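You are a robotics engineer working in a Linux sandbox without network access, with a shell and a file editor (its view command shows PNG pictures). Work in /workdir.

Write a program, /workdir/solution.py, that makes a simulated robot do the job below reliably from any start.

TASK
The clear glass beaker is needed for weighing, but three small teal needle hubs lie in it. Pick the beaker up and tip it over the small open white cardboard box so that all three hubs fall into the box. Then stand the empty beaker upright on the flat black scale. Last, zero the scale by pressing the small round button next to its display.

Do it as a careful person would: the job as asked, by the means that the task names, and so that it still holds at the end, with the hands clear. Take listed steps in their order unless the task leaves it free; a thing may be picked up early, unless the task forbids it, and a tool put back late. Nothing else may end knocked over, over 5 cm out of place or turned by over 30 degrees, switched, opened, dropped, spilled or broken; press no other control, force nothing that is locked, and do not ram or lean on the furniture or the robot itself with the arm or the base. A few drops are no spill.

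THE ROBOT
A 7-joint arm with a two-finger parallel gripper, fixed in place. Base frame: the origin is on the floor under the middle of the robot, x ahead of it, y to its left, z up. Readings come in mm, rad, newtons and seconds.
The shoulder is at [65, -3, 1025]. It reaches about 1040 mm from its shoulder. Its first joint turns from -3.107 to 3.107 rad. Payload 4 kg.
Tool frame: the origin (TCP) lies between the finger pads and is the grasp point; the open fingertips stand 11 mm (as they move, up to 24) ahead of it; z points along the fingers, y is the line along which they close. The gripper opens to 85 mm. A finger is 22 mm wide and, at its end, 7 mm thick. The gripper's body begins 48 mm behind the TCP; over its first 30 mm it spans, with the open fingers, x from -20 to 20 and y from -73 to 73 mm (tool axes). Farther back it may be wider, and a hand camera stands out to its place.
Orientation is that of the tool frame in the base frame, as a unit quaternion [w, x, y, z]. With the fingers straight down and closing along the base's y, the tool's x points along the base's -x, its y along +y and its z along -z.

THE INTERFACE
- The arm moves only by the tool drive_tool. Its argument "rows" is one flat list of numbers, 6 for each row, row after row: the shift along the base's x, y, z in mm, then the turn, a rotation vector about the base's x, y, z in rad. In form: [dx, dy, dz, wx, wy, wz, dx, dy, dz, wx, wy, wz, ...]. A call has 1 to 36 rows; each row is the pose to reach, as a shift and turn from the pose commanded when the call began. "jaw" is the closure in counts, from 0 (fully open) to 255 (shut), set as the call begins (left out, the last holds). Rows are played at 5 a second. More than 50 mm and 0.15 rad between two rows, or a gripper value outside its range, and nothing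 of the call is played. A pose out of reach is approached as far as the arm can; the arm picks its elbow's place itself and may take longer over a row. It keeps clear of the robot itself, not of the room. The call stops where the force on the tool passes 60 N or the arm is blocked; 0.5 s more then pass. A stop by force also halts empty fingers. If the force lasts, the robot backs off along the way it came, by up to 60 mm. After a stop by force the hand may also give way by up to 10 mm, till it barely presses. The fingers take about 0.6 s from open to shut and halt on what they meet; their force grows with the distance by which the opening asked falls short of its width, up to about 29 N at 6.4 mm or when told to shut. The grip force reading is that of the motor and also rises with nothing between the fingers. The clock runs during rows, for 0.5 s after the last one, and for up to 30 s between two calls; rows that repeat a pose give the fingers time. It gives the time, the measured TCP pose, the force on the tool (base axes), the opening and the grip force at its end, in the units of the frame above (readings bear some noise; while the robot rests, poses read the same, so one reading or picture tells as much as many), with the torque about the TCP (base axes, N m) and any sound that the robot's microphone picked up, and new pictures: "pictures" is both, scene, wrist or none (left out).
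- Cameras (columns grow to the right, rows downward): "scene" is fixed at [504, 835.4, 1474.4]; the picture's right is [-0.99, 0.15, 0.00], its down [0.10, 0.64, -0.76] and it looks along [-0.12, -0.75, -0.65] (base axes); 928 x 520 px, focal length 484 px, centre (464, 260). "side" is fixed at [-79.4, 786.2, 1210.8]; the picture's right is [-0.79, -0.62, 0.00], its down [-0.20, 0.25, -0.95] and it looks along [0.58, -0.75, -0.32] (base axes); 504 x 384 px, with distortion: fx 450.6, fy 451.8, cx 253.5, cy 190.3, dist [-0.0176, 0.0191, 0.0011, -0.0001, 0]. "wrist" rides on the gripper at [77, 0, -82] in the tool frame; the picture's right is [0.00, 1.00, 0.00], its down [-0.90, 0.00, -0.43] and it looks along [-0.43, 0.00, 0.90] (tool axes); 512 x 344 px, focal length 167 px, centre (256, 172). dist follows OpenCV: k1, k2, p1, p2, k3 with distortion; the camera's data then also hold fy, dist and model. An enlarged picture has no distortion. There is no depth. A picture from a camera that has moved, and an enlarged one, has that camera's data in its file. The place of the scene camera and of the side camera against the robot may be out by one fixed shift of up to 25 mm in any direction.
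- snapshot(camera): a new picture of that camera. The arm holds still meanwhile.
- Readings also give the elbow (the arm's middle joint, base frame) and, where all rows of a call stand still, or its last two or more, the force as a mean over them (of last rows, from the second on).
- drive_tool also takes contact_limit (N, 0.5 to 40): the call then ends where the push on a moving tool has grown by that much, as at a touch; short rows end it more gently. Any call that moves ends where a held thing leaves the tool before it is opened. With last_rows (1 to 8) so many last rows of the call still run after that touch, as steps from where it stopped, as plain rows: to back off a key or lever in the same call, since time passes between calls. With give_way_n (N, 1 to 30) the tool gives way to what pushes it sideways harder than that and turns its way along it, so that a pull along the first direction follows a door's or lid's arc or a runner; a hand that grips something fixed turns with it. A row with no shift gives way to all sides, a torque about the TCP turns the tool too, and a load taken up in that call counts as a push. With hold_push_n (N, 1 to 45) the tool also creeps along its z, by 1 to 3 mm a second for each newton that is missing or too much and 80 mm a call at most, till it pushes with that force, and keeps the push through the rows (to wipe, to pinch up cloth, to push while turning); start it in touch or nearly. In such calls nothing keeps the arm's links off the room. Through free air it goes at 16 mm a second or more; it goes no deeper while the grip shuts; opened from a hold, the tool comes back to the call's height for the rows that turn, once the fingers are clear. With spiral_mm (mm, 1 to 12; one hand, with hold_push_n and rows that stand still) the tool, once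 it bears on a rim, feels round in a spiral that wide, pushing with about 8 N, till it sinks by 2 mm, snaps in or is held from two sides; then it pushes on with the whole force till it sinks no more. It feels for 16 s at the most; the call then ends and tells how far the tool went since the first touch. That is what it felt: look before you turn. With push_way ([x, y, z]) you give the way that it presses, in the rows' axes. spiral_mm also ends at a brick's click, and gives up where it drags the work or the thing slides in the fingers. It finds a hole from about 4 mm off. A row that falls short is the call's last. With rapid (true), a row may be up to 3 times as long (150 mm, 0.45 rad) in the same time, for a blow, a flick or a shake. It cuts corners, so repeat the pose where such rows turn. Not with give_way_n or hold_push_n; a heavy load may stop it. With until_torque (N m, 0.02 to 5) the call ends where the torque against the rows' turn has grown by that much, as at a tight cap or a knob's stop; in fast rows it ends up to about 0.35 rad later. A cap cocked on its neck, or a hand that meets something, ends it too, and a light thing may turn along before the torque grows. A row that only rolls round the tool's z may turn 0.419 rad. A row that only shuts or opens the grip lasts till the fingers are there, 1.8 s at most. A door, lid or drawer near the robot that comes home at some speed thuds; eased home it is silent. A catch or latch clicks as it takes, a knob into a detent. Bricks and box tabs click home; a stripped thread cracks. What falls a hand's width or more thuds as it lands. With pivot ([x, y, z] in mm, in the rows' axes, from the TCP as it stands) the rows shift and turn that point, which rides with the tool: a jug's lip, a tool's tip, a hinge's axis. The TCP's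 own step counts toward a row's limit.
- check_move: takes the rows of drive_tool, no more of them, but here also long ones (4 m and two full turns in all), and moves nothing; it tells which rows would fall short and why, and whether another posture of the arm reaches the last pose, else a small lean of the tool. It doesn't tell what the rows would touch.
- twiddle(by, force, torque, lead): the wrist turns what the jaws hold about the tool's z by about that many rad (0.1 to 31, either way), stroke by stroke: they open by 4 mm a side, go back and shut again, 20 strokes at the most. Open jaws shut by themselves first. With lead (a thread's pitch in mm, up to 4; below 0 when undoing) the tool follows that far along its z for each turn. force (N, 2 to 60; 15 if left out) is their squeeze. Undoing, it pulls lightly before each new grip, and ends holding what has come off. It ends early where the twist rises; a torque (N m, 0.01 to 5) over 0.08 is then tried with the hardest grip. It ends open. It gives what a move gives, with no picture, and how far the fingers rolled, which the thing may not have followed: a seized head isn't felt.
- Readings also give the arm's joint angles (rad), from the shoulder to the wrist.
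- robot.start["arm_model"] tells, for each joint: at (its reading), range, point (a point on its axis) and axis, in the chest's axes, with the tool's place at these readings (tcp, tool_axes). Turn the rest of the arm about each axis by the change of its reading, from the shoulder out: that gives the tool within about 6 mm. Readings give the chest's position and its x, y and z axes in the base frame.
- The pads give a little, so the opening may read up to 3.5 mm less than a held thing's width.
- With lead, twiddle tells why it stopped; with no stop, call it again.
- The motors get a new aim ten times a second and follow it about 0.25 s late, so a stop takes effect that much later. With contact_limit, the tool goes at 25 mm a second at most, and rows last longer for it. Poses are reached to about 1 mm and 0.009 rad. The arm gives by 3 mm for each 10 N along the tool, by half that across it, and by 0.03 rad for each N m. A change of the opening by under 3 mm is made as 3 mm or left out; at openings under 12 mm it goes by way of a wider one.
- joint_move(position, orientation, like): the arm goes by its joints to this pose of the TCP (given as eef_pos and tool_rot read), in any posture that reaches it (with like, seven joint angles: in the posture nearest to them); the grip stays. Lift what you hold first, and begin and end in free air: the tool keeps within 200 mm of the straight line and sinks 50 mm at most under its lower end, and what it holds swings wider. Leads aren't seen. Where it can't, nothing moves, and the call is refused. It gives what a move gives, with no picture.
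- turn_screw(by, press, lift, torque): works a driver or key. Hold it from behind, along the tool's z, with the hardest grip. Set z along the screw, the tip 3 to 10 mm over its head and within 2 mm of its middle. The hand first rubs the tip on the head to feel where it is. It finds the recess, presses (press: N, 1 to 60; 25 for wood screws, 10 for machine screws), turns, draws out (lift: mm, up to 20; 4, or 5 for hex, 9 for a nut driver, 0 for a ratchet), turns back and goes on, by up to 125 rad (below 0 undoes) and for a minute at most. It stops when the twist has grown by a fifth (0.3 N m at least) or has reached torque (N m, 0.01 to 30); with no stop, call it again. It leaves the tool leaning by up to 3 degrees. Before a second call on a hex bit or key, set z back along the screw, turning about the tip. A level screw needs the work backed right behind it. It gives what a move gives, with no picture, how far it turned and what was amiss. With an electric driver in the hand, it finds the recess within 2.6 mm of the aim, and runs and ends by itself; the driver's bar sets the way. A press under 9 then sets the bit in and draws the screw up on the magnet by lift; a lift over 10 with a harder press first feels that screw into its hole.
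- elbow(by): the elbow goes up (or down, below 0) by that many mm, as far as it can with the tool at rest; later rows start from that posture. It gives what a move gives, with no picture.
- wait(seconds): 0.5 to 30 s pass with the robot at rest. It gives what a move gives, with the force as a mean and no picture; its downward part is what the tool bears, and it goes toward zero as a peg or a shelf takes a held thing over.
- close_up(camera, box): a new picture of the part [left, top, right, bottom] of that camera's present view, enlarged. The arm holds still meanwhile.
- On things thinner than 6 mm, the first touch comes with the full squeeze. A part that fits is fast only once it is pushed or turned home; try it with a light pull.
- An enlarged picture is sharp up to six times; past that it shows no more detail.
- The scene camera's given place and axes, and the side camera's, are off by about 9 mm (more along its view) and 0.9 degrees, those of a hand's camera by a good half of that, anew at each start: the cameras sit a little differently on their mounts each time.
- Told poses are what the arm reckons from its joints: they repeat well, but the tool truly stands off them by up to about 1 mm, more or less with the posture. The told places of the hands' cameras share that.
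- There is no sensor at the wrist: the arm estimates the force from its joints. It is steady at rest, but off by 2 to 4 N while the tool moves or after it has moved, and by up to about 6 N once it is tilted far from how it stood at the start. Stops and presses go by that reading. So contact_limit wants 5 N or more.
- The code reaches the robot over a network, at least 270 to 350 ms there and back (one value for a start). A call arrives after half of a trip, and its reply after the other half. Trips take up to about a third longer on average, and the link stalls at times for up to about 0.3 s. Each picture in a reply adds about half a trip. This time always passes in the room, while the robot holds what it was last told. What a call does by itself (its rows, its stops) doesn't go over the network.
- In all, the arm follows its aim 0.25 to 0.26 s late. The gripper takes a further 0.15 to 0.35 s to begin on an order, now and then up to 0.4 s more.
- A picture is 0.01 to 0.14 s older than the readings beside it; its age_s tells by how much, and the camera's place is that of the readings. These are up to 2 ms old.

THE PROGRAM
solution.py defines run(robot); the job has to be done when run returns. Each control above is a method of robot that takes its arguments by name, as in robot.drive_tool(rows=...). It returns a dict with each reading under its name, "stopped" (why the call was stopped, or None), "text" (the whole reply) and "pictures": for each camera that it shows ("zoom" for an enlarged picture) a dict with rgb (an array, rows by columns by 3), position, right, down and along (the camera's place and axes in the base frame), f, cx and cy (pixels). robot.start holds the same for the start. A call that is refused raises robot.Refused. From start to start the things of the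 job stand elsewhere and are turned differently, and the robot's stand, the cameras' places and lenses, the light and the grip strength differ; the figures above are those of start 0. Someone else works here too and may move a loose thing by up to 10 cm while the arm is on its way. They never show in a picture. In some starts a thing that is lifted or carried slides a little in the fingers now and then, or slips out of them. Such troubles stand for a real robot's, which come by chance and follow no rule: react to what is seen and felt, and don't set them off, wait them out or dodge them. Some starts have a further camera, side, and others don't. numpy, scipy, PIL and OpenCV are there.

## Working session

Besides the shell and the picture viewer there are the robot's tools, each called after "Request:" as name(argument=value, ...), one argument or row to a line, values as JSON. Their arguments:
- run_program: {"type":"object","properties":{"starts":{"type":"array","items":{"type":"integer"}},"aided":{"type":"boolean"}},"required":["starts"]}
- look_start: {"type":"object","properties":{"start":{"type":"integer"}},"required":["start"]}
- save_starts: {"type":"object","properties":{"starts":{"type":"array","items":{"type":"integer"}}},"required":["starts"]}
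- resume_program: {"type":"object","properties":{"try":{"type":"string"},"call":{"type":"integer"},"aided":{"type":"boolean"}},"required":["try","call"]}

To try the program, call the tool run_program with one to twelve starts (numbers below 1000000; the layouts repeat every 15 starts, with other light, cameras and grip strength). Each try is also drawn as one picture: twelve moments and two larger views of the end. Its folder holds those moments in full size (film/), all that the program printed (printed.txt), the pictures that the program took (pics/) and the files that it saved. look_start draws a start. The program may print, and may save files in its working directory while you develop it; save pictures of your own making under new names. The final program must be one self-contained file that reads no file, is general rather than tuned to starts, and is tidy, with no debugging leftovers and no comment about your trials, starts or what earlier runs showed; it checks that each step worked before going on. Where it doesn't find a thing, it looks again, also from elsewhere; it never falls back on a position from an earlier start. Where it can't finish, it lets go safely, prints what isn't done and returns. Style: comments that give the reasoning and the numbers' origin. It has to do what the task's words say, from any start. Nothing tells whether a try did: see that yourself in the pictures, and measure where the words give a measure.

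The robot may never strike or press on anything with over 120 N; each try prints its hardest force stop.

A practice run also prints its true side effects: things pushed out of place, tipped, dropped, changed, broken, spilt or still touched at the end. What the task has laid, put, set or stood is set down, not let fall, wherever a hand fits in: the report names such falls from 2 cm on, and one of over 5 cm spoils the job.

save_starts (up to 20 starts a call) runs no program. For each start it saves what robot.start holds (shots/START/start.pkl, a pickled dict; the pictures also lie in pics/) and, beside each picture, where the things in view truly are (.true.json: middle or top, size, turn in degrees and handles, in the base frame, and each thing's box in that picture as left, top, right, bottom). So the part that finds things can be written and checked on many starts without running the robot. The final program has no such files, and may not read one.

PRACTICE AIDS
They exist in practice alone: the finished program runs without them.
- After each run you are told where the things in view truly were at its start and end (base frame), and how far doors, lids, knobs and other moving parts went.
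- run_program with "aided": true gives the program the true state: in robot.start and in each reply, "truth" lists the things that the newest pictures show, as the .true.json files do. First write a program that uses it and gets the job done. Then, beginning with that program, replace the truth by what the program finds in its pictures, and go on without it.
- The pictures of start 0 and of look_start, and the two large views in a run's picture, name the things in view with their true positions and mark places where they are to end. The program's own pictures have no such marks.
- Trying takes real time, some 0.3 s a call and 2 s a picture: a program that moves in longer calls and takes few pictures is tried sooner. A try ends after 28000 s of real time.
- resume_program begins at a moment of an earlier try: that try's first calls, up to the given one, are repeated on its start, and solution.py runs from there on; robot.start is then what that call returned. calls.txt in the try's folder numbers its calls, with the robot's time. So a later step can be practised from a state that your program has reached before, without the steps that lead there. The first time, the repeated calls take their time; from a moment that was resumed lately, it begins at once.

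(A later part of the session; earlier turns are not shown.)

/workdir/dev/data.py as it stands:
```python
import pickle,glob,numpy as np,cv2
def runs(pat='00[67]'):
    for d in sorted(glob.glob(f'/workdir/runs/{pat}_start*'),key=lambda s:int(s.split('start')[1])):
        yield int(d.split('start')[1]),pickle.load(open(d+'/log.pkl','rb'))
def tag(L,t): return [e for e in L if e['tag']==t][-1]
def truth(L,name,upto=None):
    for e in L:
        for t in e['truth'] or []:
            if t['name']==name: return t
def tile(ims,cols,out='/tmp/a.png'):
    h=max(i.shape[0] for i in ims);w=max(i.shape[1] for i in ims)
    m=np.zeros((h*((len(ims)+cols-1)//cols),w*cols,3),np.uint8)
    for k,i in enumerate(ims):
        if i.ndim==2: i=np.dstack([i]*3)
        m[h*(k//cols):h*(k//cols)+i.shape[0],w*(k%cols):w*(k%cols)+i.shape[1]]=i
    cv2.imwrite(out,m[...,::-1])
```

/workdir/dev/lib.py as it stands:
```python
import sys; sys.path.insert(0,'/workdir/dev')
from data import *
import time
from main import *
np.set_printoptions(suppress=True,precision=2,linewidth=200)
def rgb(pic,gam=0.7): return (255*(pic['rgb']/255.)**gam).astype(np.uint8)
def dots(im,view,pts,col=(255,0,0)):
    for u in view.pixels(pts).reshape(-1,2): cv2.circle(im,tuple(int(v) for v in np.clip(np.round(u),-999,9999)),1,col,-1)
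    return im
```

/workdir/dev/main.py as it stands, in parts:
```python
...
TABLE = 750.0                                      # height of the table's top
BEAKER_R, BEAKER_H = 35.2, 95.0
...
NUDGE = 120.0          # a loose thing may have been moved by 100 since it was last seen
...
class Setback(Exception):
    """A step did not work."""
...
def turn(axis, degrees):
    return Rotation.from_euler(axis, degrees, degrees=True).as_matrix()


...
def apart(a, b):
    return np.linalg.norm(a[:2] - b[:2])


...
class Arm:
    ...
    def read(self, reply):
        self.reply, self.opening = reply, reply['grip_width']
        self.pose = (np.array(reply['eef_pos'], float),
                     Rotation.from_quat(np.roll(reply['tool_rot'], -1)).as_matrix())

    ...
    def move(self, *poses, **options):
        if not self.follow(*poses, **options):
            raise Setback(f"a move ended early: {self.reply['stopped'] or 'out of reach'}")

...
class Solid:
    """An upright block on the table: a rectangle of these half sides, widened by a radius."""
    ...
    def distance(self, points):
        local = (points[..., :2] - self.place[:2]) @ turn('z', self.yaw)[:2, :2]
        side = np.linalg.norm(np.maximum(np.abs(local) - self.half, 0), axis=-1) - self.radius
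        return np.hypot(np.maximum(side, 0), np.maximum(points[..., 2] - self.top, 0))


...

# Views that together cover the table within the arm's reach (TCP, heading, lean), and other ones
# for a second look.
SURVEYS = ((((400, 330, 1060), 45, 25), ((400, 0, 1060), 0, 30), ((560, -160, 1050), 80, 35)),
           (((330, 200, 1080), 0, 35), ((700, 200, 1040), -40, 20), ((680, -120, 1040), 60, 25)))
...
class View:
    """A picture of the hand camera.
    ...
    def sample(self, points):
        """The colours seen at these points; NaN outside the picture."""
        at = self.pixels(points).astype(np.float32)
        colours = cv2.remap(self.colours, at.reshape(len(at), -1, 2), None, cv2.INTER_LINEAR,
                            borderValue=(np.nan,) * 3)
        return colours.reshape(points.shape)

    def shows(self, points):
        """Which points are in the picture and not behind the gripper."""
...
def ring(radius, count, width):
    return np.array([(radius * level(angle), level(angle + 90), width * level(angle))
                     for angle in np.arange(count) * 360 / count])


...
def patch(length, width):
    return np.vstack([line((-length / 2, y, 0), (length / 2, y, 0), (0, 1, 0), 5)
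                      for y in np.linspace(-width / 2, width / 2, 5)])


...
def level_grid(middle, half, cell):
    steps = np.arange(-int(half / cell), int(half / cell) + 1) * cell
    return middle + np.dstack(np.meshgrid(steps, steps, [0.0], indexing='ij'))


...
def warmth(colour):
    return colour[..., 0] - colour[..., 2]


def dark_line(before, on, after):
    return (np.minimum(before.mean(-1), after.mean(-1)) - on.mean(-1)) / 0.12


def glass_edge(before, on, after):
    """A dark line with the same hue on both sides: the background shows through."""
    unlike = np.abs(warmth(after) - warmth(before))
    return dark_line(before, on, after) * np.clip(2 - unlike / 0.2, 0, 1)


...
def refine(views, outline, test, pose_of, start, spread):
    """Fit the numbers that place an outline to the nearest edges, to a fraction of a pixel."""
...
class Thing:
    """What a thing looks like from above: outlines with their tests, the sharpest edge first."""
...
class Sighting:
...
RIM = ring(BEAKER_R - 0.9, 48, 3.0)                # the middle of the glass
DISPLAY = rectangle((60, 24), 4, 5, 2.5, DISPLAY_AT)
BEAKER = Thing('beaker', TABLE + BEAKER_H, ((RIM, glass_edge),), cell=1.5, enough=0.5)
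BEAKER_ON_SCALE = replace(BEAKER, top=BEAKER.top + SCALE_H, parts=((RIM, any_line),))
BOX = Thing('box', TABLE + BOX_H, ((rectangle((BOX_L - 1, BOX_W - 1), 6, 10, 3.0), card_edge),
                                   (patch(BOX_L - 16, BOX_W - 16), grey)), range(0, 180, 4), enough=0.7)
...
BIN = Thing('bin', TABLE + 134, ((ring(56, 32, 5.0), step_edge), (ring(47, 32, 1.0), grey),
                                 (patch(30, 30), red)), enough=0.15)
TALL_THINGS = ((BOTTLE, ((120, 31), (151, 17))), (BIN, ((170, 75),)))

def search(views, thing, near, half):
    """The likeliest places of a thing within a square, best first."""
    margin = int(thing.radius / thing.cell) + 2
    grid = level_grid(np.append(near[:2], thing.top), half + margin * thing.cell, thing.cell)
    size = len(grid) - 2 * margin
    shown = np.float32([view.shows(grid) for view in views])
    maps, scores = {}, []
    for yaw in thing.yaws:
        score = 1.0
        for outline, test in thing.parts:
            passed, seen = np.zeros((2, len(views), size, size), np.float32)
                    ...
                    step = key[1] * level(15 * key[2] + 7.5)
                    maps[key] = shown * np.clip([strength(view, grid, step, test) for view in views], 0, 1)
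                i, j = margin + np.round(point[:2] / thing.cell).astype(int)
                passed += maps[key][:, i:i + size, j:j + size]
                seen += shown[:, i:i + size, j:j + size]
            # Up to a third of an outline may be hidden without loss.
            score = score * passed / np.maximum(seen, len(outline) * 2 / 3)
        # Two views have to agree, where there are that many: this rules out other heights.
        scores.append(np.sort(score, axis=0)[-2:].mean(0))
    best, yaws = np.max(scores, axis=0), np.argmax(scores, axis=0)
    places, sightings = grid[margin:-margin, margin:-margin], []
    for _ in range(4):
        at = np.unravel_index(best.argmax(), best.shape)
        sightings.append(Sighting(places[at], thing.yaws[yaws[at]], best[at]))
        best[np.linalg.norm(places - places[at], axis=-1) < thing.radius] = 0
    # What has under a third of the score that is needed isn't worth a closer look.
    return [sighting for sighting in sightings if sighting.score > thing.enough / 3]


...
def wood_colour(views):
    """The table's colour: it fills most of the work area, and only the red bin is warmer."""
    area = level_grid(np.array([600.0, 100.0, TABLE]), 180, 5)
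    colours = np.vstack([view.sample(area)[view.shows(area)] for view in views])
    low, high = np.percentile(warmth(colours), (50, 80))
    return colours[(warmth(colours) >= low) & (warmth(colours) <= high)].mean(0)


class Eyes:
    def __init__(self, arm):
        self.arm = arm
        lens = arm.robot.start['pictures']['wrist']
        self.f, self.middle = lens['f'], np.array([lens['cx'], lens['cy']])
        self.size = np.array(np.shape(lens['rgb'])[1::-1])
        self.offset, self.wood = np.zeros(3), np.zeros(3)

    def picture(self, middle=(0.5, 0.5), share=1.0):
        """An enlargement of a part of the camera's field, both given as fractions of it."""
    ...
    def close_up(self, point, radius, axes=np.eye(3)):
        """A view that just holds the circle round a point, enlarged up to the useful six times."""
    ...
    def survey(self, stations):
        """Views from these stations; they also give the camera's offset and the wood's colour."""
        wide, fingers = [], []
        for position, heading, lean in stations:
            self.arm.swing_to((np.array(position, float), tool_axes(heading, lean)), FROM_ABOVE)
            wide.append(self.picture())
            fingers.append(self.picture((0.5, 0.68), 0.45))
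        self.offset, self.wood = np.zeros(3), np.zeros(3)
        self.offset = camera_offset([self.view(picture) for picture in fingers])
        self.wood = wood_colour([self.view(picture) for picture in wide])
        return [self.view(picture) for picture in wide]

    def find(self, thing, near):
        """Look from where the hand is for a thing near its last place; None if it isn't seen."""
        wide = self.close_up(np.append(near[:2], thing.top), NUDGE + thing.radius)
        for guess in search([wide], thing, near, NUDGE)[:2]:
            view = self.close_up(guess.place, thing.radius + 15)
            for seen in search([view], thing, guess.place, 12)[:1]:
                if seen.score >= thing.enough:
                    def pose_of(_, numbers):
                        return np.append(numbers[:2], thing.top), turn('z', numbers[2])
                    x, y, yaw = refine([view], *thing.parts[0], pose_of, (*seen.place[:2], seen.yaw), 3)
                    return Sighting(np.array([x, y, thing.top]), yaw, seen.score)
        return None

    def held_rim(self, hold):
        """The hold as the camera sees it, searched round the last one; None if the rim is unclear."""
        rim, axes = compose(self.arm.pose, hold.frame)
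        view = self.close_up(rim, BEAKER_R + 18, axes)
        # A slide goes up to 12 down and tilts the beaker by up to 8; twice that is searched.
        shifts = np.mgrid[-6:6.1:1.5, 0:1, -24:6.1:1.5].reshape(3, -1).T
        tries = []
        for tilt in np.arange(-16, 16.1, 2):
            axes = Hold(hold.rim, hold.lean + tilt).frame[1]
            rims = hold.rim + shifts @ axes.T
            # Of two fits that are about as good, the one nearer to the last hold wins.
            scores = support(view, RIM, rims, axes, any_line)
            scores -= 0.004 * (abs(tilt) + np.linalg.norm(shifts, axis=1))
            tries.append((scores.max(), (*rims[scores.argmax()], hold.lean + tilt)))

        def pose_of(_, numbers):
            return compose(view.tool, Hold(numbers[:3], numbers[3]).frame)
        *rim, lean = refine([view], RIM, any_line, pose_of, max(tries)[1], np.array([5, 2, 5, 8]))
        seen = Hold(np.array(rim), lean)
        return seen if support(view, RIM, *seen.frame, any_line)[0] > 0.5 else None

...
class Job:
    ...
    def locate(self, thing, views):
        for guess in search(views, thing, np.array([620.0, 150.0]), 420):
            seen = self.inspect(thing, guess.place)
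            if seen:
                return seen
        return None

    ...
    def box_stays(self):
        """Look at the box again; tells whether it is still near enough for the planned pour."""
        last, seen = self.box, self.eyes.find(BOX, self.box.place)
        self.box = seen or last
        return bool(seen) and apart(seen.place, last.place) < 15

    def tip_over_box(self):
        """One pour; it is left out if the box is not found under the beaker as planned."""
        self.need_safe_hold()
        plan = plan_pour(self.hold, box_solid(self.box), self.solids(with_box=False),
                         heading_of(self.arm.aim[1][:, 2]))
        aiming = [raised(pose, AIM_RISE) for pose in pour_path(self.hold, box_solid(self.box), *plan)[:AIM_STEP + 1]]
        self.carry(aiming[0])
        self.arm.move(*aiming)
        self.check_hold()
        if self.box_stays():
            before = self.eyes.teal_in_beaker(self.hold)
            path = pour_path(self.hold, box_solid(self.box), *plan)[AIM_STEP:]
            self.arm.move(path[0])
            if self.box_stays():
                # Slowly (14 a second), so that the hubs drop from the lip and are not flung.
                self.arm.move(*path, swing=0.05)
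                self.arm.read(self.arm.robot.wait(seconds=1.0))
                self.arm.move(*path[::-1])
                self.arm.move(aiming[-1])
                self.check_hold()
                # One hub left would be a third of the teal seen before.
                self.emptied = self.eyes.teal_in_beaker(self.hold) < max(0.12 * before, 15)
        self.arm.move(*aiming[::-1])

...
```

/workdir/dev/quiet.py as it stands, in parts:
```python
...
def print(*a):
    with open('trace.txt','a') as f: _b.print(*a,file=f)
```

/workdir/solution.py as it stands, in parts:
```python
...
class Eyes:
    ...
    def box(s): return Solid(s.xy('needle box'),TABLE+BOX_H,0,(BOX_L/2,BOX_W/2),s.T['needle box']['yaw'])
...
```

```bash
cd /workdir; cat > /tmp/t.py <<'E'
exec(open('dev/lib.py').read())
M=pickle.load(open('/tmp/mounts.pkl','rb'))
ims=[]
for n,L in runs():
    if n not in (1,5,9,16,19,7): continue
    off=M[n][0]
    P=[tag(L,f'survey{k}')['pic'] for k in range(3)]
    wood=wood_colour([View(p,85,off,np.zeros(3)) for p in P])
    V=[View(p,85,off,wood) for p in P]
    im=[rgb(p,1) for p in P]
    for th,col in ((BEAKER,(255,0,0)),(BOX,(0,0,255))):
        S=search(V,th,np.array([620.,150]),420)
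        print(n,th.name,[(np.round(s.place[:2]).tolist(),round(float(s.score),2)) for s in S])
    if n in (1,19):
        for v,i in zip(V,im):
            yy,xx=np.mgrid[0:344,0:512]; pts=v.position+100*np.dstack([(xx-256)/v.f,(yy-172)/v.f,np.ones_like(xx)])@v.axes.T
            h=~v.shows(pts); i[h,1]=np.minimum(i[h,1].astype(int)+70,255)
        ims+=im
tile(ims,3)
E
python3 /tmp/t.py
```

```text
1 beaker [([784.0, 165.0], 0.36), ([808.0, 68.0], 0.33), ([416.0, 46.0], 0.26), ([788.0, 98.0], 0.25)]
1 box [([626.0, -99.0], 0.71), ([776.0, -189.0], 0.64), ([281.0, 120.0], 0.57), ([485.0, 351.0], 0.49)]
5 beaker [([600.0, 63.0], 0.67), ([826.0, 153.0], 0.36), ([851.0, 60.0], 0.35), ([818.0, 86.0], 0.2)]
5 box [([728.0, 36.0], 0.71), ([788.0, -219.0], 0.68), ([275.0, 123.0], 0.52), ([527.0, 291.0], 0.48)]
7 beaker [([485.0, -142.0], 0.49), ([809.0, 24.0], 0.38), ([784.0, 118.0], 0.37), ([784.0, 50.0], 0.22)]
7 box [([668.0, -66.0], 0.81), ([782.0, -243.0], 0.58), ([320.0, 117.0], 0.51), ([845.0, -249.0], 0.51)]
9 beaker [([504.0, -78.0], 0.36), ([744.0, 156.0], 0.36), ([742.0, 88.0], 0.32), ([770.0, 64.0], 0.31)]
9 box [([641.0, -45.0], 0.91), ([278.0, 117.0], 0.7), ([731.0, -195.0], 0.57), ([275.0, 18.0], 0.5)]
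16 beaker [([413.0, 44.0], 0.38), ([784.0, 153.0], 0.37), ([808.0, 58.0], 0.35), ([773.0, 86.0], 0.3)]
16 box [([626.0, -108.0], 0.85), ([770.0, -219.0], 0.65), ([272.0, 120.0], 0.51), ([482.0, 342.0], 0.49)]
19 beaker [([413.0, 4.0], 0.55), ([737.0, 164.0], 0.39), ([742.0, 94.0], 0.36), ([762.0, 63.0], 0.33)]
19 box [([734.0, -51.0], 0.82), ([275.0, 123.0], 0.71), ([740.0, -198.0], 0.58), ([488.0, 285.0], 0.52)]
```

View /tmp/a.png

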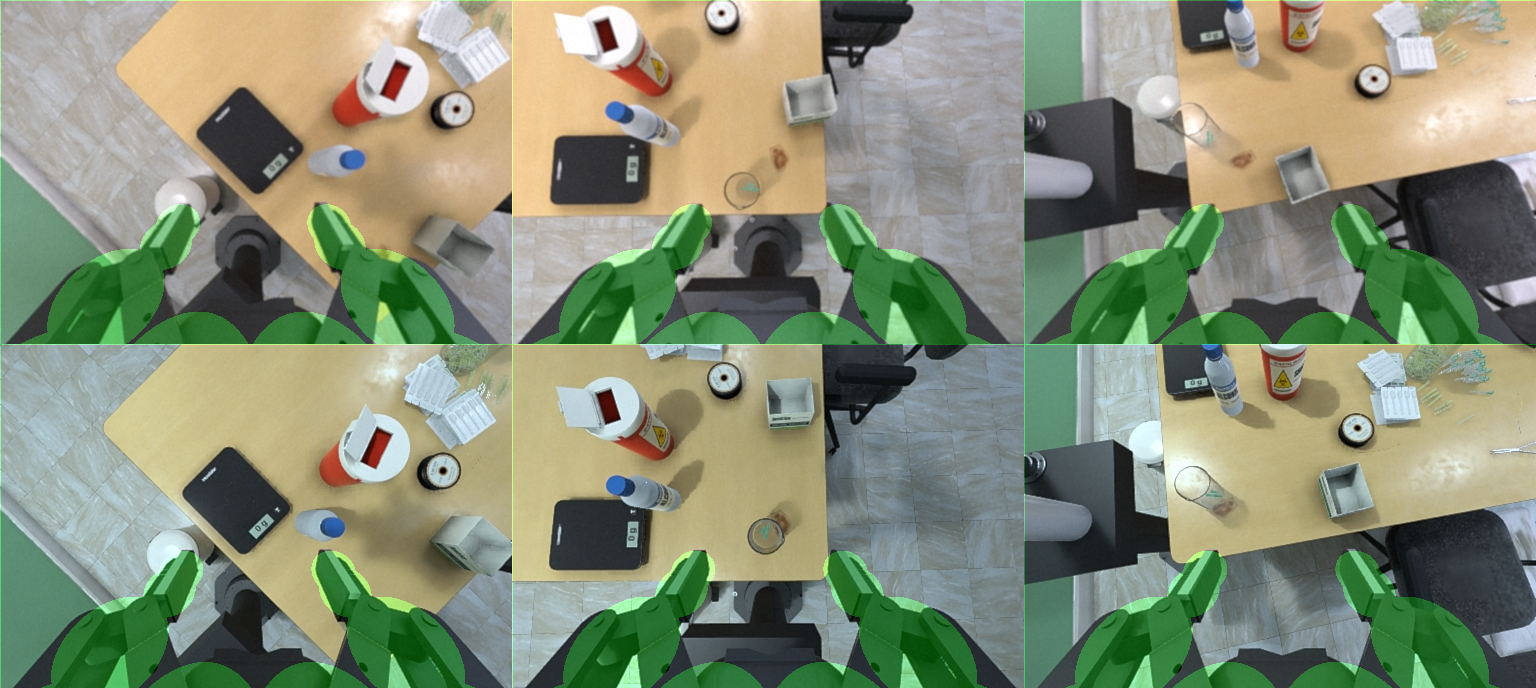

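```bash
cd /workdir; python3 - <<'E'
import re
s=open('dev/main.py').read()
def rep(a,b,cnt=1):
    global s
    assert s.count(a)>=1,a
    if cnt==1: assert s.count(a)==1,(a,s.count(a))
    s=s.replace(a,b)
rep('''def glass_edge(before, on, after):
    """A dark line with the same hue on both sides: the background shows through."""
    unlike = np.abs(warmth(after) - warmth(before))
    return dark_line(before, on, after) * np.clip(2 - unlike / 0.2, 0, 1)
''','''def see_through(before, on, after):
    """The same hue on both sides, as inside and outside a glass."""
    return (0.45 - np.abs(warmth(after) - warmth(before))) / 0.15
''')
rep('''BEAKER = Thing('beaker', TABLE + BEAKER_H, ((RIM, glass_edge),), cell=1.5, enough=0.5)''',
'''BEAKER = Thing('beaker', TABLE + BEAKER_H, ((RIM, dark_line), (ring(BEAKER_R, 24, 14), see_through)),
               cell=1.5, enough=0.45)''')
rep('''def search(views, thing, near, half):
    """The likeliest places of a thing within a square, best first."""
    margin = int(thing.radius / thing.cell) + 2''','''def search(views, thing, near, half, table):
    """The likeliest places of a thing on the table, within a square, best first."""
    margin = int(thing.radius / thing.cell) + 2''')
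rep('''        scores.append(np.sort(score, axis=0)[-2:].mean(0))
    best, yaws = np.max(scores, axis=0), np.argmax(scores, axis=0)
    places, sightings = grid[margin:-margin, margin:-margin], []
''','''        scores.append(np.sort(score, axis=0)[-2:].prod(0) ** (1 / min(len(views), 2)))
    places, sightings = grid[margin:-margin, margin:-margin], []
    best = np.max(scores, axis=0) * (table.distance(places * (1, 1, 0)) == 0)
    yaws = np.argmax(scores, axis=0)
''')
rep('''class Eyes:
''','''def table_outline(views):
    """The rectangle round the largest stretch of wood in the work area."""
    cell = 10.0
    area = level_grid(WORK_MIDDLE, WORK_HALF, cell)
    wood = np.any([view.shows(area) & (np.abs(warmth(view.sample(area))) < 0.2) for view in views], axis=0)
    _, labels = cv2.connectedComponents(cv2.morphologyEx(np.uint8(wood), cv2.MORPH_OPEN, np.ones((3, 3))))
    if not labels.any():
        raise Setback('the table is not seen')
    cells = area[labels == np.bincount(labels[labels > 0]).argmax()]
    middle, size, yaw = cv2.minAreaRect(np.float32(cells[:, :2]))
    return Solid(np.array(middle), TABLE, cell, np.array(size) / 2, yaw)


class Eyes:
''')
rep('''        self.offset, self.wood = np.zeros(3), np.zeros(3)

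    def picture''','''        self.offset, self.wood, self.table = np.zeros(3), np.zeros(3), None

    def picture''')
rep('''        return [self.view(picture) for picture in wide]

''','''        views = [self.view(picture) for picture in wide]
        self.table = table_outline(views)
        return views

''')
rep('"""Views from these stations; they also give the camera\'s offset and the wood\'s colour."""','"""Views from these stations; they also give the camera\'s offset and the table."""')
a=s.index('    def find(self, thing, near):'); b=s.index('    def held_rim')
s=s[:a]+'''    def confirm(self, thing, place):
        """A close look at a place; gives the thing's exact pose if it is within 12 of it."""
        view = self.close_up(np.append(place[:2], thing.top), thing.radius + 15)
        found = search([view], thing, place, 12, self.table)
        if not found or found[0].score < thing.enough:
            return None

        def pose_of(_, numbers):
            return np.append(numbers[:2], thing.top), turn('z', numbers[2])
        x, y, yaw = refine([view], *thing.parts[0], pose_of, (*found[0].place[:2], found[0].yaw), 3)
        return Sighting(np.array([x, y, thing.top]), yaw, found[0].score)

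    def find(self, thing, place):
        """Look, from where the hand is, for a thing at its last place and then round about it."""
        seen = self.confirm(thing, place)
        if not seen:
            wide = self.close_up(np.append(place[:2], thing.top), NUDGE + thing.radius)
            for guess in search([wide], thing, place, NUDGE, self.table)[:2]:
                seen = seen or self.confirm(thing, guess.place)
        return seen

'''+s[b:]
rep("np.array([620.0, 150.0]), 420)","WORK_MIDDLE, WORK_HALF, self.eyes.table)",2)
rep('''# Views that together cover the table within the arm's reach (TCP, heading, lean), and other ones
# for a second look.
''','''# The square in which the arm can work from the side; views (TCP, heading, lean) that together
# cover it, and other ones for a second look.
WORK_MIDDLE, WORK_HALF = np.array([620.0, 150.0, TABLE]), 420.0
''')
rep("area = level_grid(np.array([600.0, 100.0, TABLE]), 180, 5)","area = level_grid(WORK_MIDDLE, WORK_HALF / 2, 5)")
rep("(patch(30, 30), red)), enough=0.15)","(patch(30, 30), red)), enough=0.2)")
open('dev/main.py','w').write(s)
E
cat > /tmp/t.py <<'E'
exec(open('dev/lib.py').read())
M=pickle.load(open('/tmp/mounts.pkl','rb'))
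for n,L in runs():
    off=M[n][0]
    P=[tag(L,f'survey{k}')['pic'] for k in range(3)]
    wood=wood_colour([View(p,85,off,np.zeros(3)) for p in P])
    V=[View(p,85,off,wood) for p in P]; tb=table_outline(V)
    out=f'{n:2d} {tb.yaw:.0f} {tb.place} {tb.half}'
    for th,nm in ((BEAKER,'lab beaker'),(BOX,'needle box')):
        S=search(V,th,WORK_MIDDLE,WORK_HALF,tb)
        T=np.array(truth(L,nm)['centre'])
        d=[apart(s.place,T) for s in S]
        k=int(np.argmin(d)) if d else -1
        out+=f' | {th.name} '+(f'#{k} {d[k]:3.0f} {S[k].score:.2f}/{max([s.score for i,s in enumerate(S) if i!=k]+[0]):.2f}' if d else 'none')
    for t,th,nm in (('above_z',BEAKER,'lab beaker'),('pre_z',BEAKER,'lab beaker'),('at',BEAKER,'lab beaker'),('tilt55',BOX,'needle box'),('off',BEAKER_ON_SCALE,'lab beaker')):
        e=tag(L,t); v=View(e['pic'],e['width'],off,wood); T=np.array([x for x in e['truth'] if x['name']==nm][0]['centre'])
        S=search([v],th,T,NUDGE,tb); d=[apart(s.place,T) for s in S]; k=int(np.argmin(d)) if d else -1
        out+=f' | {t} '+(f'{d[k]:2.0f} {S[k].score:.2f}/{max([s.score for i,s in enumerate(S) if i!=k]+[0]):.2f}' if d else 'none')
    print(out)
E
python3 /tmp/t.py
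```

```text
 1 90 [695. 210.] [360. 345.] | beaker #0   3 0.22/0.00 | box #0   4 0.70/0.49 | above_z  3 0.88/0.19 | pre_z  2 0.72/0.18 | at  3 0.78/0.00 | tilt55  4 0.93/0.28 | off  2 0.61/0.34
 2 90 [715. 210.] [360. 325.] | beaker #0   1 0.68/0.00 | box #0   2 0.76/0.51 | above_z  2 0.87/0.20 | pre_z  2 0.73/0.21 | at  2 0.72/0.25 | tilt55  4 0.71/0.46 | off  3 0.71/0.29
 3 -0 [700. 210.] [340. 360.] | beaker #0   3 0.56/0.00 | box #0   1 0.87/0.47 | above_z  3 0.88/0.24 | pre_z  2 0.63/0.17 | at  2 0.59/0.19 | tilt55  0 0.75/0.00 | off  2 0.60/0.31
 4 90 [665. 210.] [360. 375.] | beaker #0   2 0.49/0.00 | box #0   2 0.75/0.59 | above_z  5 0.88/0.16 | pre_z  4 0.66/0.16 | at  5 0.73/0.00 | tilt55  0 0.80/0.35 | off  3 0.63/0.27
 5 90 [715. 210.] [360. 325.] | beaker #0   2 0.68/0.15 | box #0   8 0.71/0.48 | above_z  2 0.81/0.24 | pre_z  2 0.72/0.23 | at  2 0.71/0.26 | tilt55  3 0.92/0.37 | off  2 0.74/0.26
 6 90 [695. 235.] [335. 345.] | beaker #0   1 0.73/0.00 | box #0   1 0.74/0.50 | above_z  2 0.85/0.17 | pre_z  2 0.76/0.00 | at  2 0.77/0.25 | tilt55  4 0.80/0.59 | off  2 0.75/0.26
 7 90 [695. 185.] [385. 345.] | beaker #0   2 0.45/0.00 | box #0   4 0.81/0.49 | above_z  2 0.86/0.22 | pre_z  3 0.59/0.23 | at  2 0.66/0.23 | tilt55  3 0.78/0.42 | off  2 0.57/0.36
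 8 90 [660. 210.] [360. 380.] | beaker #0   2 0.56/0.00 | box #0   0 0.95/0.66 | above_z  2 0.90/0.16 | pre_z  2 0.80/0.00 | at  2 0.58/0.25 | tilt55 13 0.68/0.34 | off  2 0.71/0.26
 9 90 [660. 205.] [365. 380.] | beaker #0   2 0.31/0.00 | box #0   4 0.91/0.69 | above_z  2 0.75/0.32 | pre_z  2 0.69/0.19 | at  3 0.62/0.22 | tilt55  3 0.96/0.42 | off  2 0.54/0.27
10 -0 [695. 235.] [345. 335.] | beaker #0   1 0.67/0.00 | box #0   2 0.88/0.51 | above_z  2 0.90/0.18 | pre_z  2 0.78/0.17 | at  2 0.82/0.19 | tilt55  0 0.96/0.35 | off  3 0.69/0.28
11 90 [695. 185.] [385. 345.] | beaker #0   2 0.58/0.00 | box #0   3 0.95/0.48 | above_z  2 0.64/0.24 | pre_z  2 0.67/0.24 | at  2 0.61/0.22 | tilt55  3 0.67/0.42 | off  2 0.57/0.34
12 90 [695. 185.] [385. 345.] | beaker #0   0 0.53/0.16 | box #0   0 0.81/0.50 | above_z  2 0.72/0.21 | pre_z  2 0.75/0.21 | at  2 0.59/0.27 | tilt55 28 0.71/0.48 | off  2 0.74/0.31
13 90 [695. 185.] [385. 345.] | beaker #0   3 0.62/0.00 | box #0   2 0.87/0.49 | above_z  3 0.86/0.21 | pre_z  3 0.84/0.21 | at  2 0.75/0.25 | tilt55  0 0.96/0.41 | off  3 0.71/0.28
14 0 [695. 210.] [345. 360.] | beaker #0   2 0.45/0.00 | box #0   3 0.93/0.52 | above_z  2 0.79/0.21 | pre_z  3 0.61/0.28 | at  3 0.61/0.22 | tilt55  3 0.93/0.43 | off  2 0.61/0.26
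15 90 [690. 210.] [360. 350.] | beaker #0   4 0.39/0.00 | box #0   2 0.87/0.46 | above_z  2 0.89/0.21 | pre_z  3 0.71/0.19 | at  2 0.71/0.24 | tilt55  3 0.97/0.30 | off  3 0.60/0.28
16 0 [695. 205.] [345. 365.] | beaker #0   5 0.33/0.00 | box #0   8 0.85/0.49 | above_z  4 0.89/0.18 | pre_z  3 0.82/0.22 | at  2 0.70/0.17 | tilt55  3 0.93/0.29 | off  4 0.67/0.30
17 90 [715. 210.] [360. 325.] | beaker #0   2 0.51/0.00 | box #0   2 0.76/0.48 | above_z  3 0.77/0.19 | pre_z  3 0.76/0.23 | at  2 0.61/0.18 | tilt55  0 0.78/0.39 | off  2 0.57/0.28
18 90 [695. 210.] [360. 345.] | beaker #0   3 0.71/0.00 | box #0   4 0.97/0.50 | above_z  4 0.88/0.22 | pre_z  4 0.86/0.23 | at  4 0.66/0.18 | tilt55  3 0.91/0.33 | off  3 0.74/0.35
19 90 [655. 210.] [360. 385.] | beaker #0   3 0.59/0.00 | box #0   1 0.82/0.69 | above_z  3 0.85/0.18 | pre_z  3 0.82/0.16 | at  3 0.74/0.18 | tilt55  0 0.92/0.39 | off  2 0.67/0.25
20 90 [710. 210.] [360. 330.] | beaker #0   4 0.56/0.00 | box #0   4 0.76/0.49 | above_z  2 0.85/0.22 | pre_z  2 0.62/0.21 | at  2 0.64/0.19 | tilt55  3 0.90/0.36 | off  2 0.67/0.28
```

```bash
cd /workdir; grep -c "" dev/main.py; grep -n "def confirm\|def table_outline\|def see_through" dev/main.py; python3 - <<'E'
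s=open('dev/main.py').read()
def rep(a,b):
    global s
    assert s.count(a)==1,(a,s.count(a))
    s=s.replace(a,b)
rep('''    # What has under a third of the score that is needed isn't worth a closer look.
    return [sighting for sighting in sightings if sighting.score > thing.enough / 3]''','''    # What has under a quarter of the score that is needed isn't worth a closer look.
    return [sighting for sighting in sightings if sighting.score > thing.enough / 4]''')
rep('''            self.arm.move(path[0])
            if self.box_stays():
''','''            self.arm.move(path[0])
            # From this close only a part of the box shows: enough to see that it is still there.
            if self.eyes.confirm(replace(BOX, enough=0.55), self.box.place):
''')
open('dev/main.py','w').write(s)
E
cat > dev/hook.py <<'E'


# ======================= development hook (not part of the final program)
import builtins as _b, pickle as _pk, sys as _sys, time as _t
np.set_printoptions(suppress=True, precision=1, linewidth=200)
_LOG = []; _T = {}
def _tr(*a):
    with open('trace.txt', 'a') as f: _b.print(*a, file=f)
def print(*a):
    _b.print(*a); _tr('PRINT', *a)
def _who():
    f = _sys._getframe(2); names = []
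    while f:
        if not f.f_code.co_name.startswith(('_', '<')) and f.f_code.co_name not in ('run', 'do', 'picture', 'close_up', 'follow', 'move'): names.append(f.f_code.co_name)
        if f.f_code.co_name == 'run': break
        f = f.f_back
    return '/'.join(names[::-1])
_NAMES = dict(beaker='lab beaker', box='needle box', scale='kitchen scale', bottle='alcohol bottle', bin='sharps bin')
class _Spy:
    def __init__(s, r): s._r = r; s.start = r.start; s.Refused = r.Refused; s.n = 0
    def __getattr__(s, k):
        def _call(**kw):
            r = getattr(s._r, k)(**kw); s.n += 1
            for t in r.get('truth') or []: _T[t['name']] = t
            if k == 'close_up':
                a = _JOB[0].arm; e = _JOB[0].eyes
                _LOG.append(dict(tag=_who(), pic=r['pictures']['zoom'], truth=r.get('truth'), pose=a.pose, width=a.opening, offset=e.offset, wood=e.wood, table=e.table and vars(e.table), n=s.n, hold=_JOB[0].hold and vars(_JOB[0].hold)))
            else:
                snd = [l for l in r['text'].split('\n') if 'click' in l or 'thud' in l]
                _tr(f'  {s.n} {k} {_who()}', np.round(r['eef_pos']), r['wrist_force'], r['grip_width'], r['time'], (r['stopped'] or '')[:90], snd or '')
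            return r
        return _call
def _wrap(cls, name, show):
    f = getattr(cls, name)
    def _g(*a, **k):
        r = f(*a, **k); _tr(f'{name} [{len(_LOG) - 1}]', show(r, *a)); return r
    setattr(cls, name, _g)
def _err(thing, place):
    t = _T.get(_NAMES[thing.name]); return f"err {place[:2] - t['centre'][:2]}" if t else ''
_search = search
def search(views, thing, near, half, table):
    r = _search(views, thing, near, half, table)
    _tr(f'    search {thing.name} {half}', [(np.round(s.place[:2]).tolist(), round(float(s.score), 2)) for s in r]); return r
_wrap(Eyes, 'confirm', lambda r, e, thing, place: f'{thing.name} ' + (f'{r.place} yaw {r.yaw:.1f} score {r.score:.2f} {_err(thing, r.place)}' if r else f'NONE at {place}'))
def _held(r, e, hold):
    if r is None: return 'NONE'
    t = _T.get('lab beaker'); p, R = e.arm.pose
    return f'{r.rim} lean {r.lean:.1f}' + (f" true centre in tool {R.T @ (t['centre'] - p)} tilt {t['tilt']}" if t else '')
_wrap(Eyes, 'held_rim', _held)
for _n in ('teal_in_beaker', 'teal_at_box', 'display_is_zero'): _wrap(Eyes, _n, lambda r, *a: r)
_wrap(Eyes, 'survey', lambda r, e, st: f'offset {e.offset} wood {e.wood}')
_JOB = []; _init = Job.__init__
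def _init2(s, robot): _JOB[:] = [s]; _init(s, robot)
Job.__init__ = _init2
_run = run
def run(robot):
    _LOG.clear(); _T.clear(); t = _t.process_time()
    try: _run(_Spy(robot))
    finally:
        _pk.dump(_LOG, open('log.pkl', 'wb')); _tr('cpu', _t.process_time() - t, 'pictures', len(_LOG))
E
cat dev/main.py dev/hook.py > solution.py; python3 -c "import solution"
```

```text
1069
466:def see_through(before, on, after):
646:def table_outline(views):
700:    def confirm(self, thing, place):
```

Request:
run_program(
  starts=[1,14],
  aided=true,
)

```text
start 1: the program ran to its end; ended at 251 s after 86 calls; force stops 0; side effects: none; picture: runs/008_start1/film.png
truly, at the start (base frame, mm): lab beaker middle [412.0, 48.0, 797.0], turned -7.0 degrees; needle box middle [622.0, -101.0, 779.0], turned 100.0 degrees; kitchen scale pan top [465.0, 428.0, 768.0], turned 0.0 degrees; kitchen scale tare button middle [520.0, 324.0, 769.0], slid to -0.0 (shut 0.0, open 2.0)
truly, at the end (base frame, mm): lab beaker middle [464.0, 431.0, 815.0], turned 62.0 degrees; needle box middle [622.0, -101.0, 779.0], turned 100.0 degrees; kitchen scale pan top [465.0, 428.0, 768.0], turned 0.0 degrees; kitchen scale tare button middle [520.0, 324.0, 769.0], slid to -0.0 (shut 0.0, open 2.0); alcohol bottle cap middle [553.0, 244.0, 893.0], turned 8.0 degrees; alcohol bottle middle [553.0, 244.0, 824.0], turned 8.0 degrees; kitchen scale middle [465.0, 410.0, 759.0], turned 0.0 degrees; sharps bin flap middle [686.0, 328.0, 898.0], turned to 150.0 degrees (shut 0.0, open 150.0); sharps bin middle [700.0, 290.0, 817.0], turned 20.0 degrees
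truly, parts that move: kitchen scale tare button slides from 0 (shut) to 2 (open) mm: -0 at the start, -0 to 1.3 on the way, -0 at the end; sharps bin flap turns from 0 (shut) to 150 (open) degrees: 150 at the start, 150 to 150 on the way, 150 at the end
Setback: a joint move was refused: it found no way there; nothing moved.
Not done: not all three hubs are seen in the box.
The beaker is empty and stands on the scale, and the scale is zeroed.

start 14: the program ran to its end; ended at 172 s after 68 calls; force stops 0; side effects: none; picture: runs/008_start14/film.png
truly, at the start (base frame, mm): lab beaker middle [683.0, 78.0, 797.0], turned 122.0 degrees; needle box middle [543.0, -43.0, 779.0], turned -102.0 degrees; kitchen scale pan top [465.0, 428.0, 768.0], turned 0.0 degrees; kitchen scale tare button middle [520.0, 324.0, 769.0], slid to -0.0 (shut 0.0, open 2.0); alcohol bottle cap middle [550.0, 250.0, 893.0], turned 10.0 degrees; alcohol bottle middle [550.0, 250.0, 824.0], turned 10.0 degrees; sharps bin flap middle [686.0, 328.0, 898.0], turned to 150.0 degrees (shut 0.0, open 150.0); kitchen scale middle [465.0, 410.0, 759.0], turned 0.0 degrees
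truly, at the end (base frame, mm): lab beaker middle [479.0, 432.0, 815.0], turned 152.0 degrees; needle box middle [543.0, -43.0, 779.0], turned -102.0 degrees; kitchen scale pan top [465.0, 428.0, 768.0], turned 0.0 degrees; kitchen scale tare button middle [520.0, 324.0, 769.0], slid to -0.0 (shut 0.0, open 2.0); alcohol bottle cap middle [550.0, 250.0, 893.0], turned 10.0 degrees; alcohol bottle middle [550.0, 250.0, 824.0], turned 10.0 degrees; kitchen scale middle [465.0, 410.0, 759.0], turned 0.0 degrees; sharps bin flap middle [686.0, 328.0, 898.0], turned to 150.0 degrees (shut 0.0, open 150.0); sharps bin middle [700.0, 290.0, 817.0], turned 20.0 degrees
truly, parts that move: kitchen scale tare button slides from 0 (shut) to 2 (open) mm: -0 at the start, -0 to 1.3 on the way, -0 at the end; sharps bin flap turns from 0 (shut) to 150 (open) degrees: 150 at the start, 150 to 150 on the way, 150 at the end
Not done: not all three hubs are seen in the box.
The beaker is empty and stands on the scale, and the scale is zeroed.
```

```bash
cd /workdir; cut -c1-200 runs/008_start1/trace.txt | grep -v "^    search" | head -120
```

```text
  1 drive_tool look_round/jaw [ 160.  341. 1136.] [0.0, -0.1, -0.2] 85.2 1.9  
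  2 joint_move look_round/survey/swing_to [ 400.  330. 1060.] [1.7, -0.9, 1.5] 85.2 8.3  
  5 joint_move look_round/survey/swing_to [ 400.   -0. 1060.] [1.1, -1.2, 0.7] 85.2 12.3  
  8 joint_move look_round/survey/swing_to [ 560. -160. 1050.] [2.3, -0.4, -1.1] 85.2 20.2  
survey [5] offset [ 0.1  1.9 -0.8] wood [5.3 5.2 4.9]
  11 joint_move look_round/locate/inspect/swing_to [ 404.  350. 1030.] [-0.1, -2.0, 0.2] 85.2 41.0  
confirm [6] scale [466.5 413.7 768. ] yaw 0.3 score 1.00 err [1.5 3.7]
  13 joint_move look_round/locate/inspect/swing_to [ 541.  -84. 1030.] [1.0, 0.5, 1.7] 85.2 49.2  
confirm [7] box [ 626.5 -101.9  808. ] yaw 102.1 score 1.00 err [ 4.5 -0.9]
  15 joint_move look_round/locate/inspect/swing_to [ 331.   36. 1030.] [0.2, -0.1, 0.8] 85.2 60.5  
confirm [8] beaker [416.5  50.7 845. ] yaw -11.6 score 0.82 err [4.5 2.7]
PRINT Setback: a joint move was refused: it found no way there; nothing moved.
  17 drive_tool let_go/jaw [ 332.   35. 1030.] [0.3, 0.0, 0.8] 85.2 63.6  
  18 drive_tool look_round/jaw [ 332.   35. 1030.] [0.1, -0.2, 0.8] 85.2 65.6  
  19 joint_move look_round/survey/swing_to [ 330.  200. 1079.] [1.8, -1.8, 0.3] 85.2 70.8  
  22 joint_move look_round/survey/swing_to [ 700.  200. 1040.] [1.0, -0.6, 0.9] 85.2 76.4  
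  25 joint_move look_round/survey/swing_to [ 680. -120. 1041.] [1.8, -1.3, 0.2] 85.2 86.1  
survey [14] offset [ 0.1  2.  -1.6] wood [5.3 5.1 4.8]
  28 joint_move look_round/locate/inspect/swing_to [ 398.  350. 1030.] [2.1, 0.0, 2.1] 85.2 109.5  
confirm [15] scale [466.8 413.8 768. ] yaw 0.2 score 1.00 err [1.8 3.8]
  30 joint_move look_round/locate/inspect/swing_to [ 544.  -87. 1030.] [1.3, 0.0, 0.7] 85.2 117.8  
confirm [16] box [ 626.2 -101.9  808. ] yaw 102.7 score 1.00 err [ 4.2 -0.9]
  32 joint_move look_round/locate/inspect/swing_to [ 331.   34. 1030.] [1.4, 0.5, 1.3] 85.2 129.0  
confirm [17] beaker [416.4  50.2 845. ] yaw 10.8 score 0.87 err [4.4 2.2]
  34 joint_move pick_up/reach_for_beaker/swing_to [ 368.  112. 1030.] [-1.4, -1.0, 2.6] 85.2 143.8  
  35 drive_tool pick_up/reach_for_beaker [368. 112. 924.] [0.3, 0.3, 3.0] 85.2 145.4  
confirm [18] beaker [415.4  48.1 845. ] yaw 0.0 score 0.73 err [3.4 0.1]
  37 drive_tool pick_up/reach_for_beaker [367. 110. 834.] [-0.4, -0.2, 2.5] 85.2 147.6  
confirm [19] beaker [414.3  49.8 845. ] yaw 0.1 score 0.62 err [2.3 1.8]
  39 drive_tool pick_up/reach_for_beaker [412.  52. 809.] [-0.4, 0.4, 2.9] 85.2 150.8  
confirm [20] beaker [414.4  48.9 845. ] yaw -7.5 score 0.68 err [2.4 0.9]
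  41 drive_tool pick_up/jaw [411.  53. 809.] [-0.6, 0.6, 2.9] 67.9 153.9  
held_rim [21] [34.3 -0.4 -5.4] lean 68.1 true centre in tool [-9.3  1.   7.7] tilt 0
  43 drive_tool pick_up [412.  52. 830.] [0.3, -1.9, 0.0] 67.9 156.0  
held_rim [22] [34.2 -0.5 -5.2] lean 67.4 true centre in tool [-9.2  1.1  8.2] tilt 0
  45 drive_tool empty_beaker/tip_over_box/carry [662. -72. 948.] [-0.5, -1.4, 2.3] 67.7 162.7  
held_rim [23] [31.9  0.1 -8.2] lean 65.0 true centre in tool [-10.5   0.    7.1] tilt 2
  47 drive_tool empty_beaker/tip_over_box [681. -73. 936.] [0.5, -0.2, 2.1] 67.7 166.7  
held_rim [24] [ 32.2   0.8 -12.1] lean 62.7 true centre in tool [-12.6   0.9   6.4] tilt 50
confirm [25] box [ 623.2 -104.   808. ] yaw 100.8 score 0.87 err [ 1.2 -3. ]
teal_in_beaker [26] 224
  51 drive_tool empty_beaker/tip_over_box [683. -84. 865.] [1.3, 1.1, 1.9] 67.7 170.1  
confirm [27] box [ 624.1 -100.6  808. ] yaw 104.4 score 0.65 err [2.1 0.4]
  53 drive_tool empty_beaker/tip_over_box [ 646. -111.  867.] [1.3, 0.0, 2.2] 67.7 178.9  
  54 drive_tool empty_beaker/tip_over_box [ 637. -114.  868.] [1.5, 0.1, 0.6] 67.7 181.2  
  55 wait empty_beaker/tip_over_box [ 637. -114.  868.] [1.5, 0.2, 0.5] 67.7 183.0  
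  56 drive_tool empty_beaker/tip_over_box [683. -85. 865.] [-0.5, -0.7, 2.0] 67.7 188.3  
  57 drive_tool empty_beaker/tip_over_box [681. -73. 936.] [0.9, -0.7, 2.4] 67.7 189.8  
held_rim [28] [ 30.9  -0.  -10.9] lean 60.5 true centre in tool [-12.3  -0.1   6.2] tilt 51
teal_in_beaker [29] 0
  60 drive_tool empty_beaker/tip_over_box [663. -72. 948.] [0.2, 1.1, 0.9] 67.7 194.3  
held_rim [30] [ 27.2  -0.1 -14.6] lean 60.2 true centre in tool [-14.1   1.    4.9] tilt 8
  62 drive_tool stand_on_scale/bring_over/carry [469. 433. 875.] [1.6, -1.1, 1.1] 67.7 203.1  
held_rim [31] [ 25.9  -0.1 -17.8] lean 53.3 true centre in tool [-14.2   0.5   4.7] tilt 0
  64 drive_tool stand_on_scale/bring_over [469. 433. 874.] [1.5, -1.9, 0.2] 67.7 204.9  
  66 drive_tool stand_on_scale/set_down [469. 433. 834.] [2.4, -1.6, 2.7] 67.7 210.2 stopped in row 19: the force on the tool changed by as much as was asked; the commanded po 
  67 drive_tool stand_on_scale/set_down [469. 433. 833.] [2.6, -2.1, 3.5] 67.7 211.7 stopped in row 3: the force on the tool changed by as much as was asked; the commanded pos 
  68 drive_tool stand_on_scale/set_down/jaw [469. 433. 834.] [2.6, -1.9, 3.3] 84.7 214.4  
  69 drive_tool stand_on_scale/set_down [396. 412. 859.] [3.0, -2.7, 0.5] 84.7 216.4  
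confirm [33] beaker [465.2 433.3 863. ] yaw 0.0 score 0.72 err [1.2 2.3]
  71 drive_tool check_box/inspect/swing_to/rise_to [ 396.  411. 1030.] [1.1, -1.4, 1.0] 84.7 219.2  
  72 joint_move check_box/inspect/swing_to [ 538.  -88. 1030.] [1.0, -1.6, 2.2] 84.7 227.1  
confirm [34] box [ 627.1 -101.2  808. ] yaw 100.5 score 1.00 err [ 5.1 -0.2]
teal_at_box [35] (np.int64(0), np.int64(250))
PRINT Not done: not all three hubs are seen in the box.
  75 drive_tool zero_scale/jaw [ 538.  -88. 1030.] [1.0, -1.4, 2.2] 0.0 231.2  
  76 joint_move zero_scale/read_scale/swing_to [ 397.  272. 1031.] [1.9, -0.4, 0.3] 0.0 234.5  
confirm [36] scale [466.1 413.3 768. ] yaw 0.3 score 0.88 err [1.1 3.3]
display_is_zero [37] False
  79 joint_move zero_scale/swing_to [ 522.  327. 1030.] [-0.4, -1.3, 1.8] 0.0 238.7  
  80 drive_tool zero_scale [521. 328. 803.] [0.1, -0.8, 5.0] 0.0 241.1  
  81 drive_tool zero_scale [522. 328. 793.] [-0.4, -1.3, 4.9] 0.0 244.3 stopped in row 11: the force on the tool changed by as much as was asked; the commanded po ['heard: click']
  82 drive_tool zero_scale [ 521.  327. 1030.] [0.6, -0.8, 1.2] 0.0 246.8  
  83 joint_move zero_scale/read_scale/swing_to [ 396.  271. 1030.] [1.0, -0.2, 1.0] 0.0 249.7  
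confirm [38] scale [466.  413.4 768. ] yaw 0.4 score 0.89 err [1.  3.4]
display_is_zero [39] True
PRINT The beaker is empty and stands on the scale, and the scale is zeroed.
cpu 61.950670996 pictures 40
```

```bash
cd /workdir; cut -c1-200 runs/008_start14/trace.txt | grep "held_rim\|teal\|set_down\|confirm\|cpu\|display"; cat > /tmp/v.py <<'E'
exec(open('dev/lib.py').read())
ims=[]
for n,L in runs('008'):
    for e in L:
        if 'teal' in e['tag'] or 'tip_over_box/box_stays' in e['tag'] or 'tip_over_box/confirm' in e['tag'] or e['tag']=='stand_on_scale': ims.append(e['pic']['rgb'])
tile(ims,3)
E
python3 /tmp/v.py
```

```text
confirm [6] scale [465.2 409.1 768. ] yaw 0.2 score 1.00 err [ 0.2 -0.9]
confirm [7] box [543.2 -44.5 808. ] yaw 77.6 score 0.99 err [ 0.2 -1.5]
confirm [8] beaker [681.7  79.8 845. ] yaw -12.9 score 0.78 err [-1.3  1.8]
confirm [9] beaker [681.6  80.2 845. ] yaw 0.4 score 0.80 err [-1.4  2.2]
confirm [10] beaker [681.2  81.  845. ] yaw -0.1 score 0.67 err [-1.8  3. ]
confirm [11] beaker [682.8  80.1 845. ] yaw 6.5 score 0.48 err [-0.2  2.1]
held_rim [12] [34.2 -0.1 -5.2] lean 65.4 true centre in tool [-8.6  1.3  9.3] tilt 0
held_rim [13] [18.1 -0.   2.3] lean 69.0 true centre in tool [-25.2   0.9  18.3] tilt 0
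held_rim [14] [18.   0.   2.4] lean 68.9 true centre in tool [-25.9   0.9  18.5] tilt 3
held_rim [15] [17.4 -0.1  3. ] lean 67.9 true centre in tool [-25.5   1.1  18.1] tilt 51
confirm [16] box [543.4 -43.4 808. ] yaw 76.3 score 0.98 err [ 0.4 -0.4]
teal_in_beaker [17] 124
confirm [18] box [541.5 -41.9 808. ] yaw 77.2 score 0.96 err [-1.5  1.1]
held_rim [19] [16.7 -0.1  1.2] lean 64.3 true centre in tool [-25.3   1.4  19. ] tilt 51
teal_in_beaker [20] 0
held_rim [21] [16.7  0.3 -2.9] lean 64.0 true centre in tool [-25.5   1.7  18.4] tilt 10
held_rim [22] [ 16.5   1.2 -11.5] lean 61.0 true centre in tool [-26.3   1.9  17.5] tilt 7
  49 drive_tool stand_on_scale/set_down [471. 431. 850.] [1.2, -0.5, 2.1] 68.0 132.7 stopped in row 18: the force on the tool changed by as much as was asked; the commanded po 
  50 drive_tool stand_on_scale/set_down [471. 431. 850.] [2.3, 1.1, 1.8] 68.0 134.2 stopped in row 3: the force on the tool changed by as much as was asked; the commanded pos 
  51 drive_tool stand_on_scale/set_down/jaw [471. 431. 850.] [2.4, 1.5, 1.9] 85.1 136.6  
  52 drive_tool stand_on_scale/set_down [399. 409. 875.] [1.9, 0.8, 1.8] 85.1 138.7  
confirm [24] beaker [476.2 432.3 863. ] yaw -5.7 score 0.61 err [-2.8  0.3]
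confirm [25] box [543.1 -44.3 808. ] yaw 77.9 score 1.00 err [ 0.1 -1.3]
teal_at_box [26] (np.int64(0), np.int64(278))
confirm [27] scale [465.3 409.2 768. ] yaw -0.0 score 0.96 err [ 0.3 -0.8]
display_is_zero [28] False
confirm [29] scale [465.1 409.2 768. ] yaw 0.1 score 0.94 err [ 0.1 -0.8]
display_is_zero [30] True
cpu 29.326448200999998 pictures 31
```

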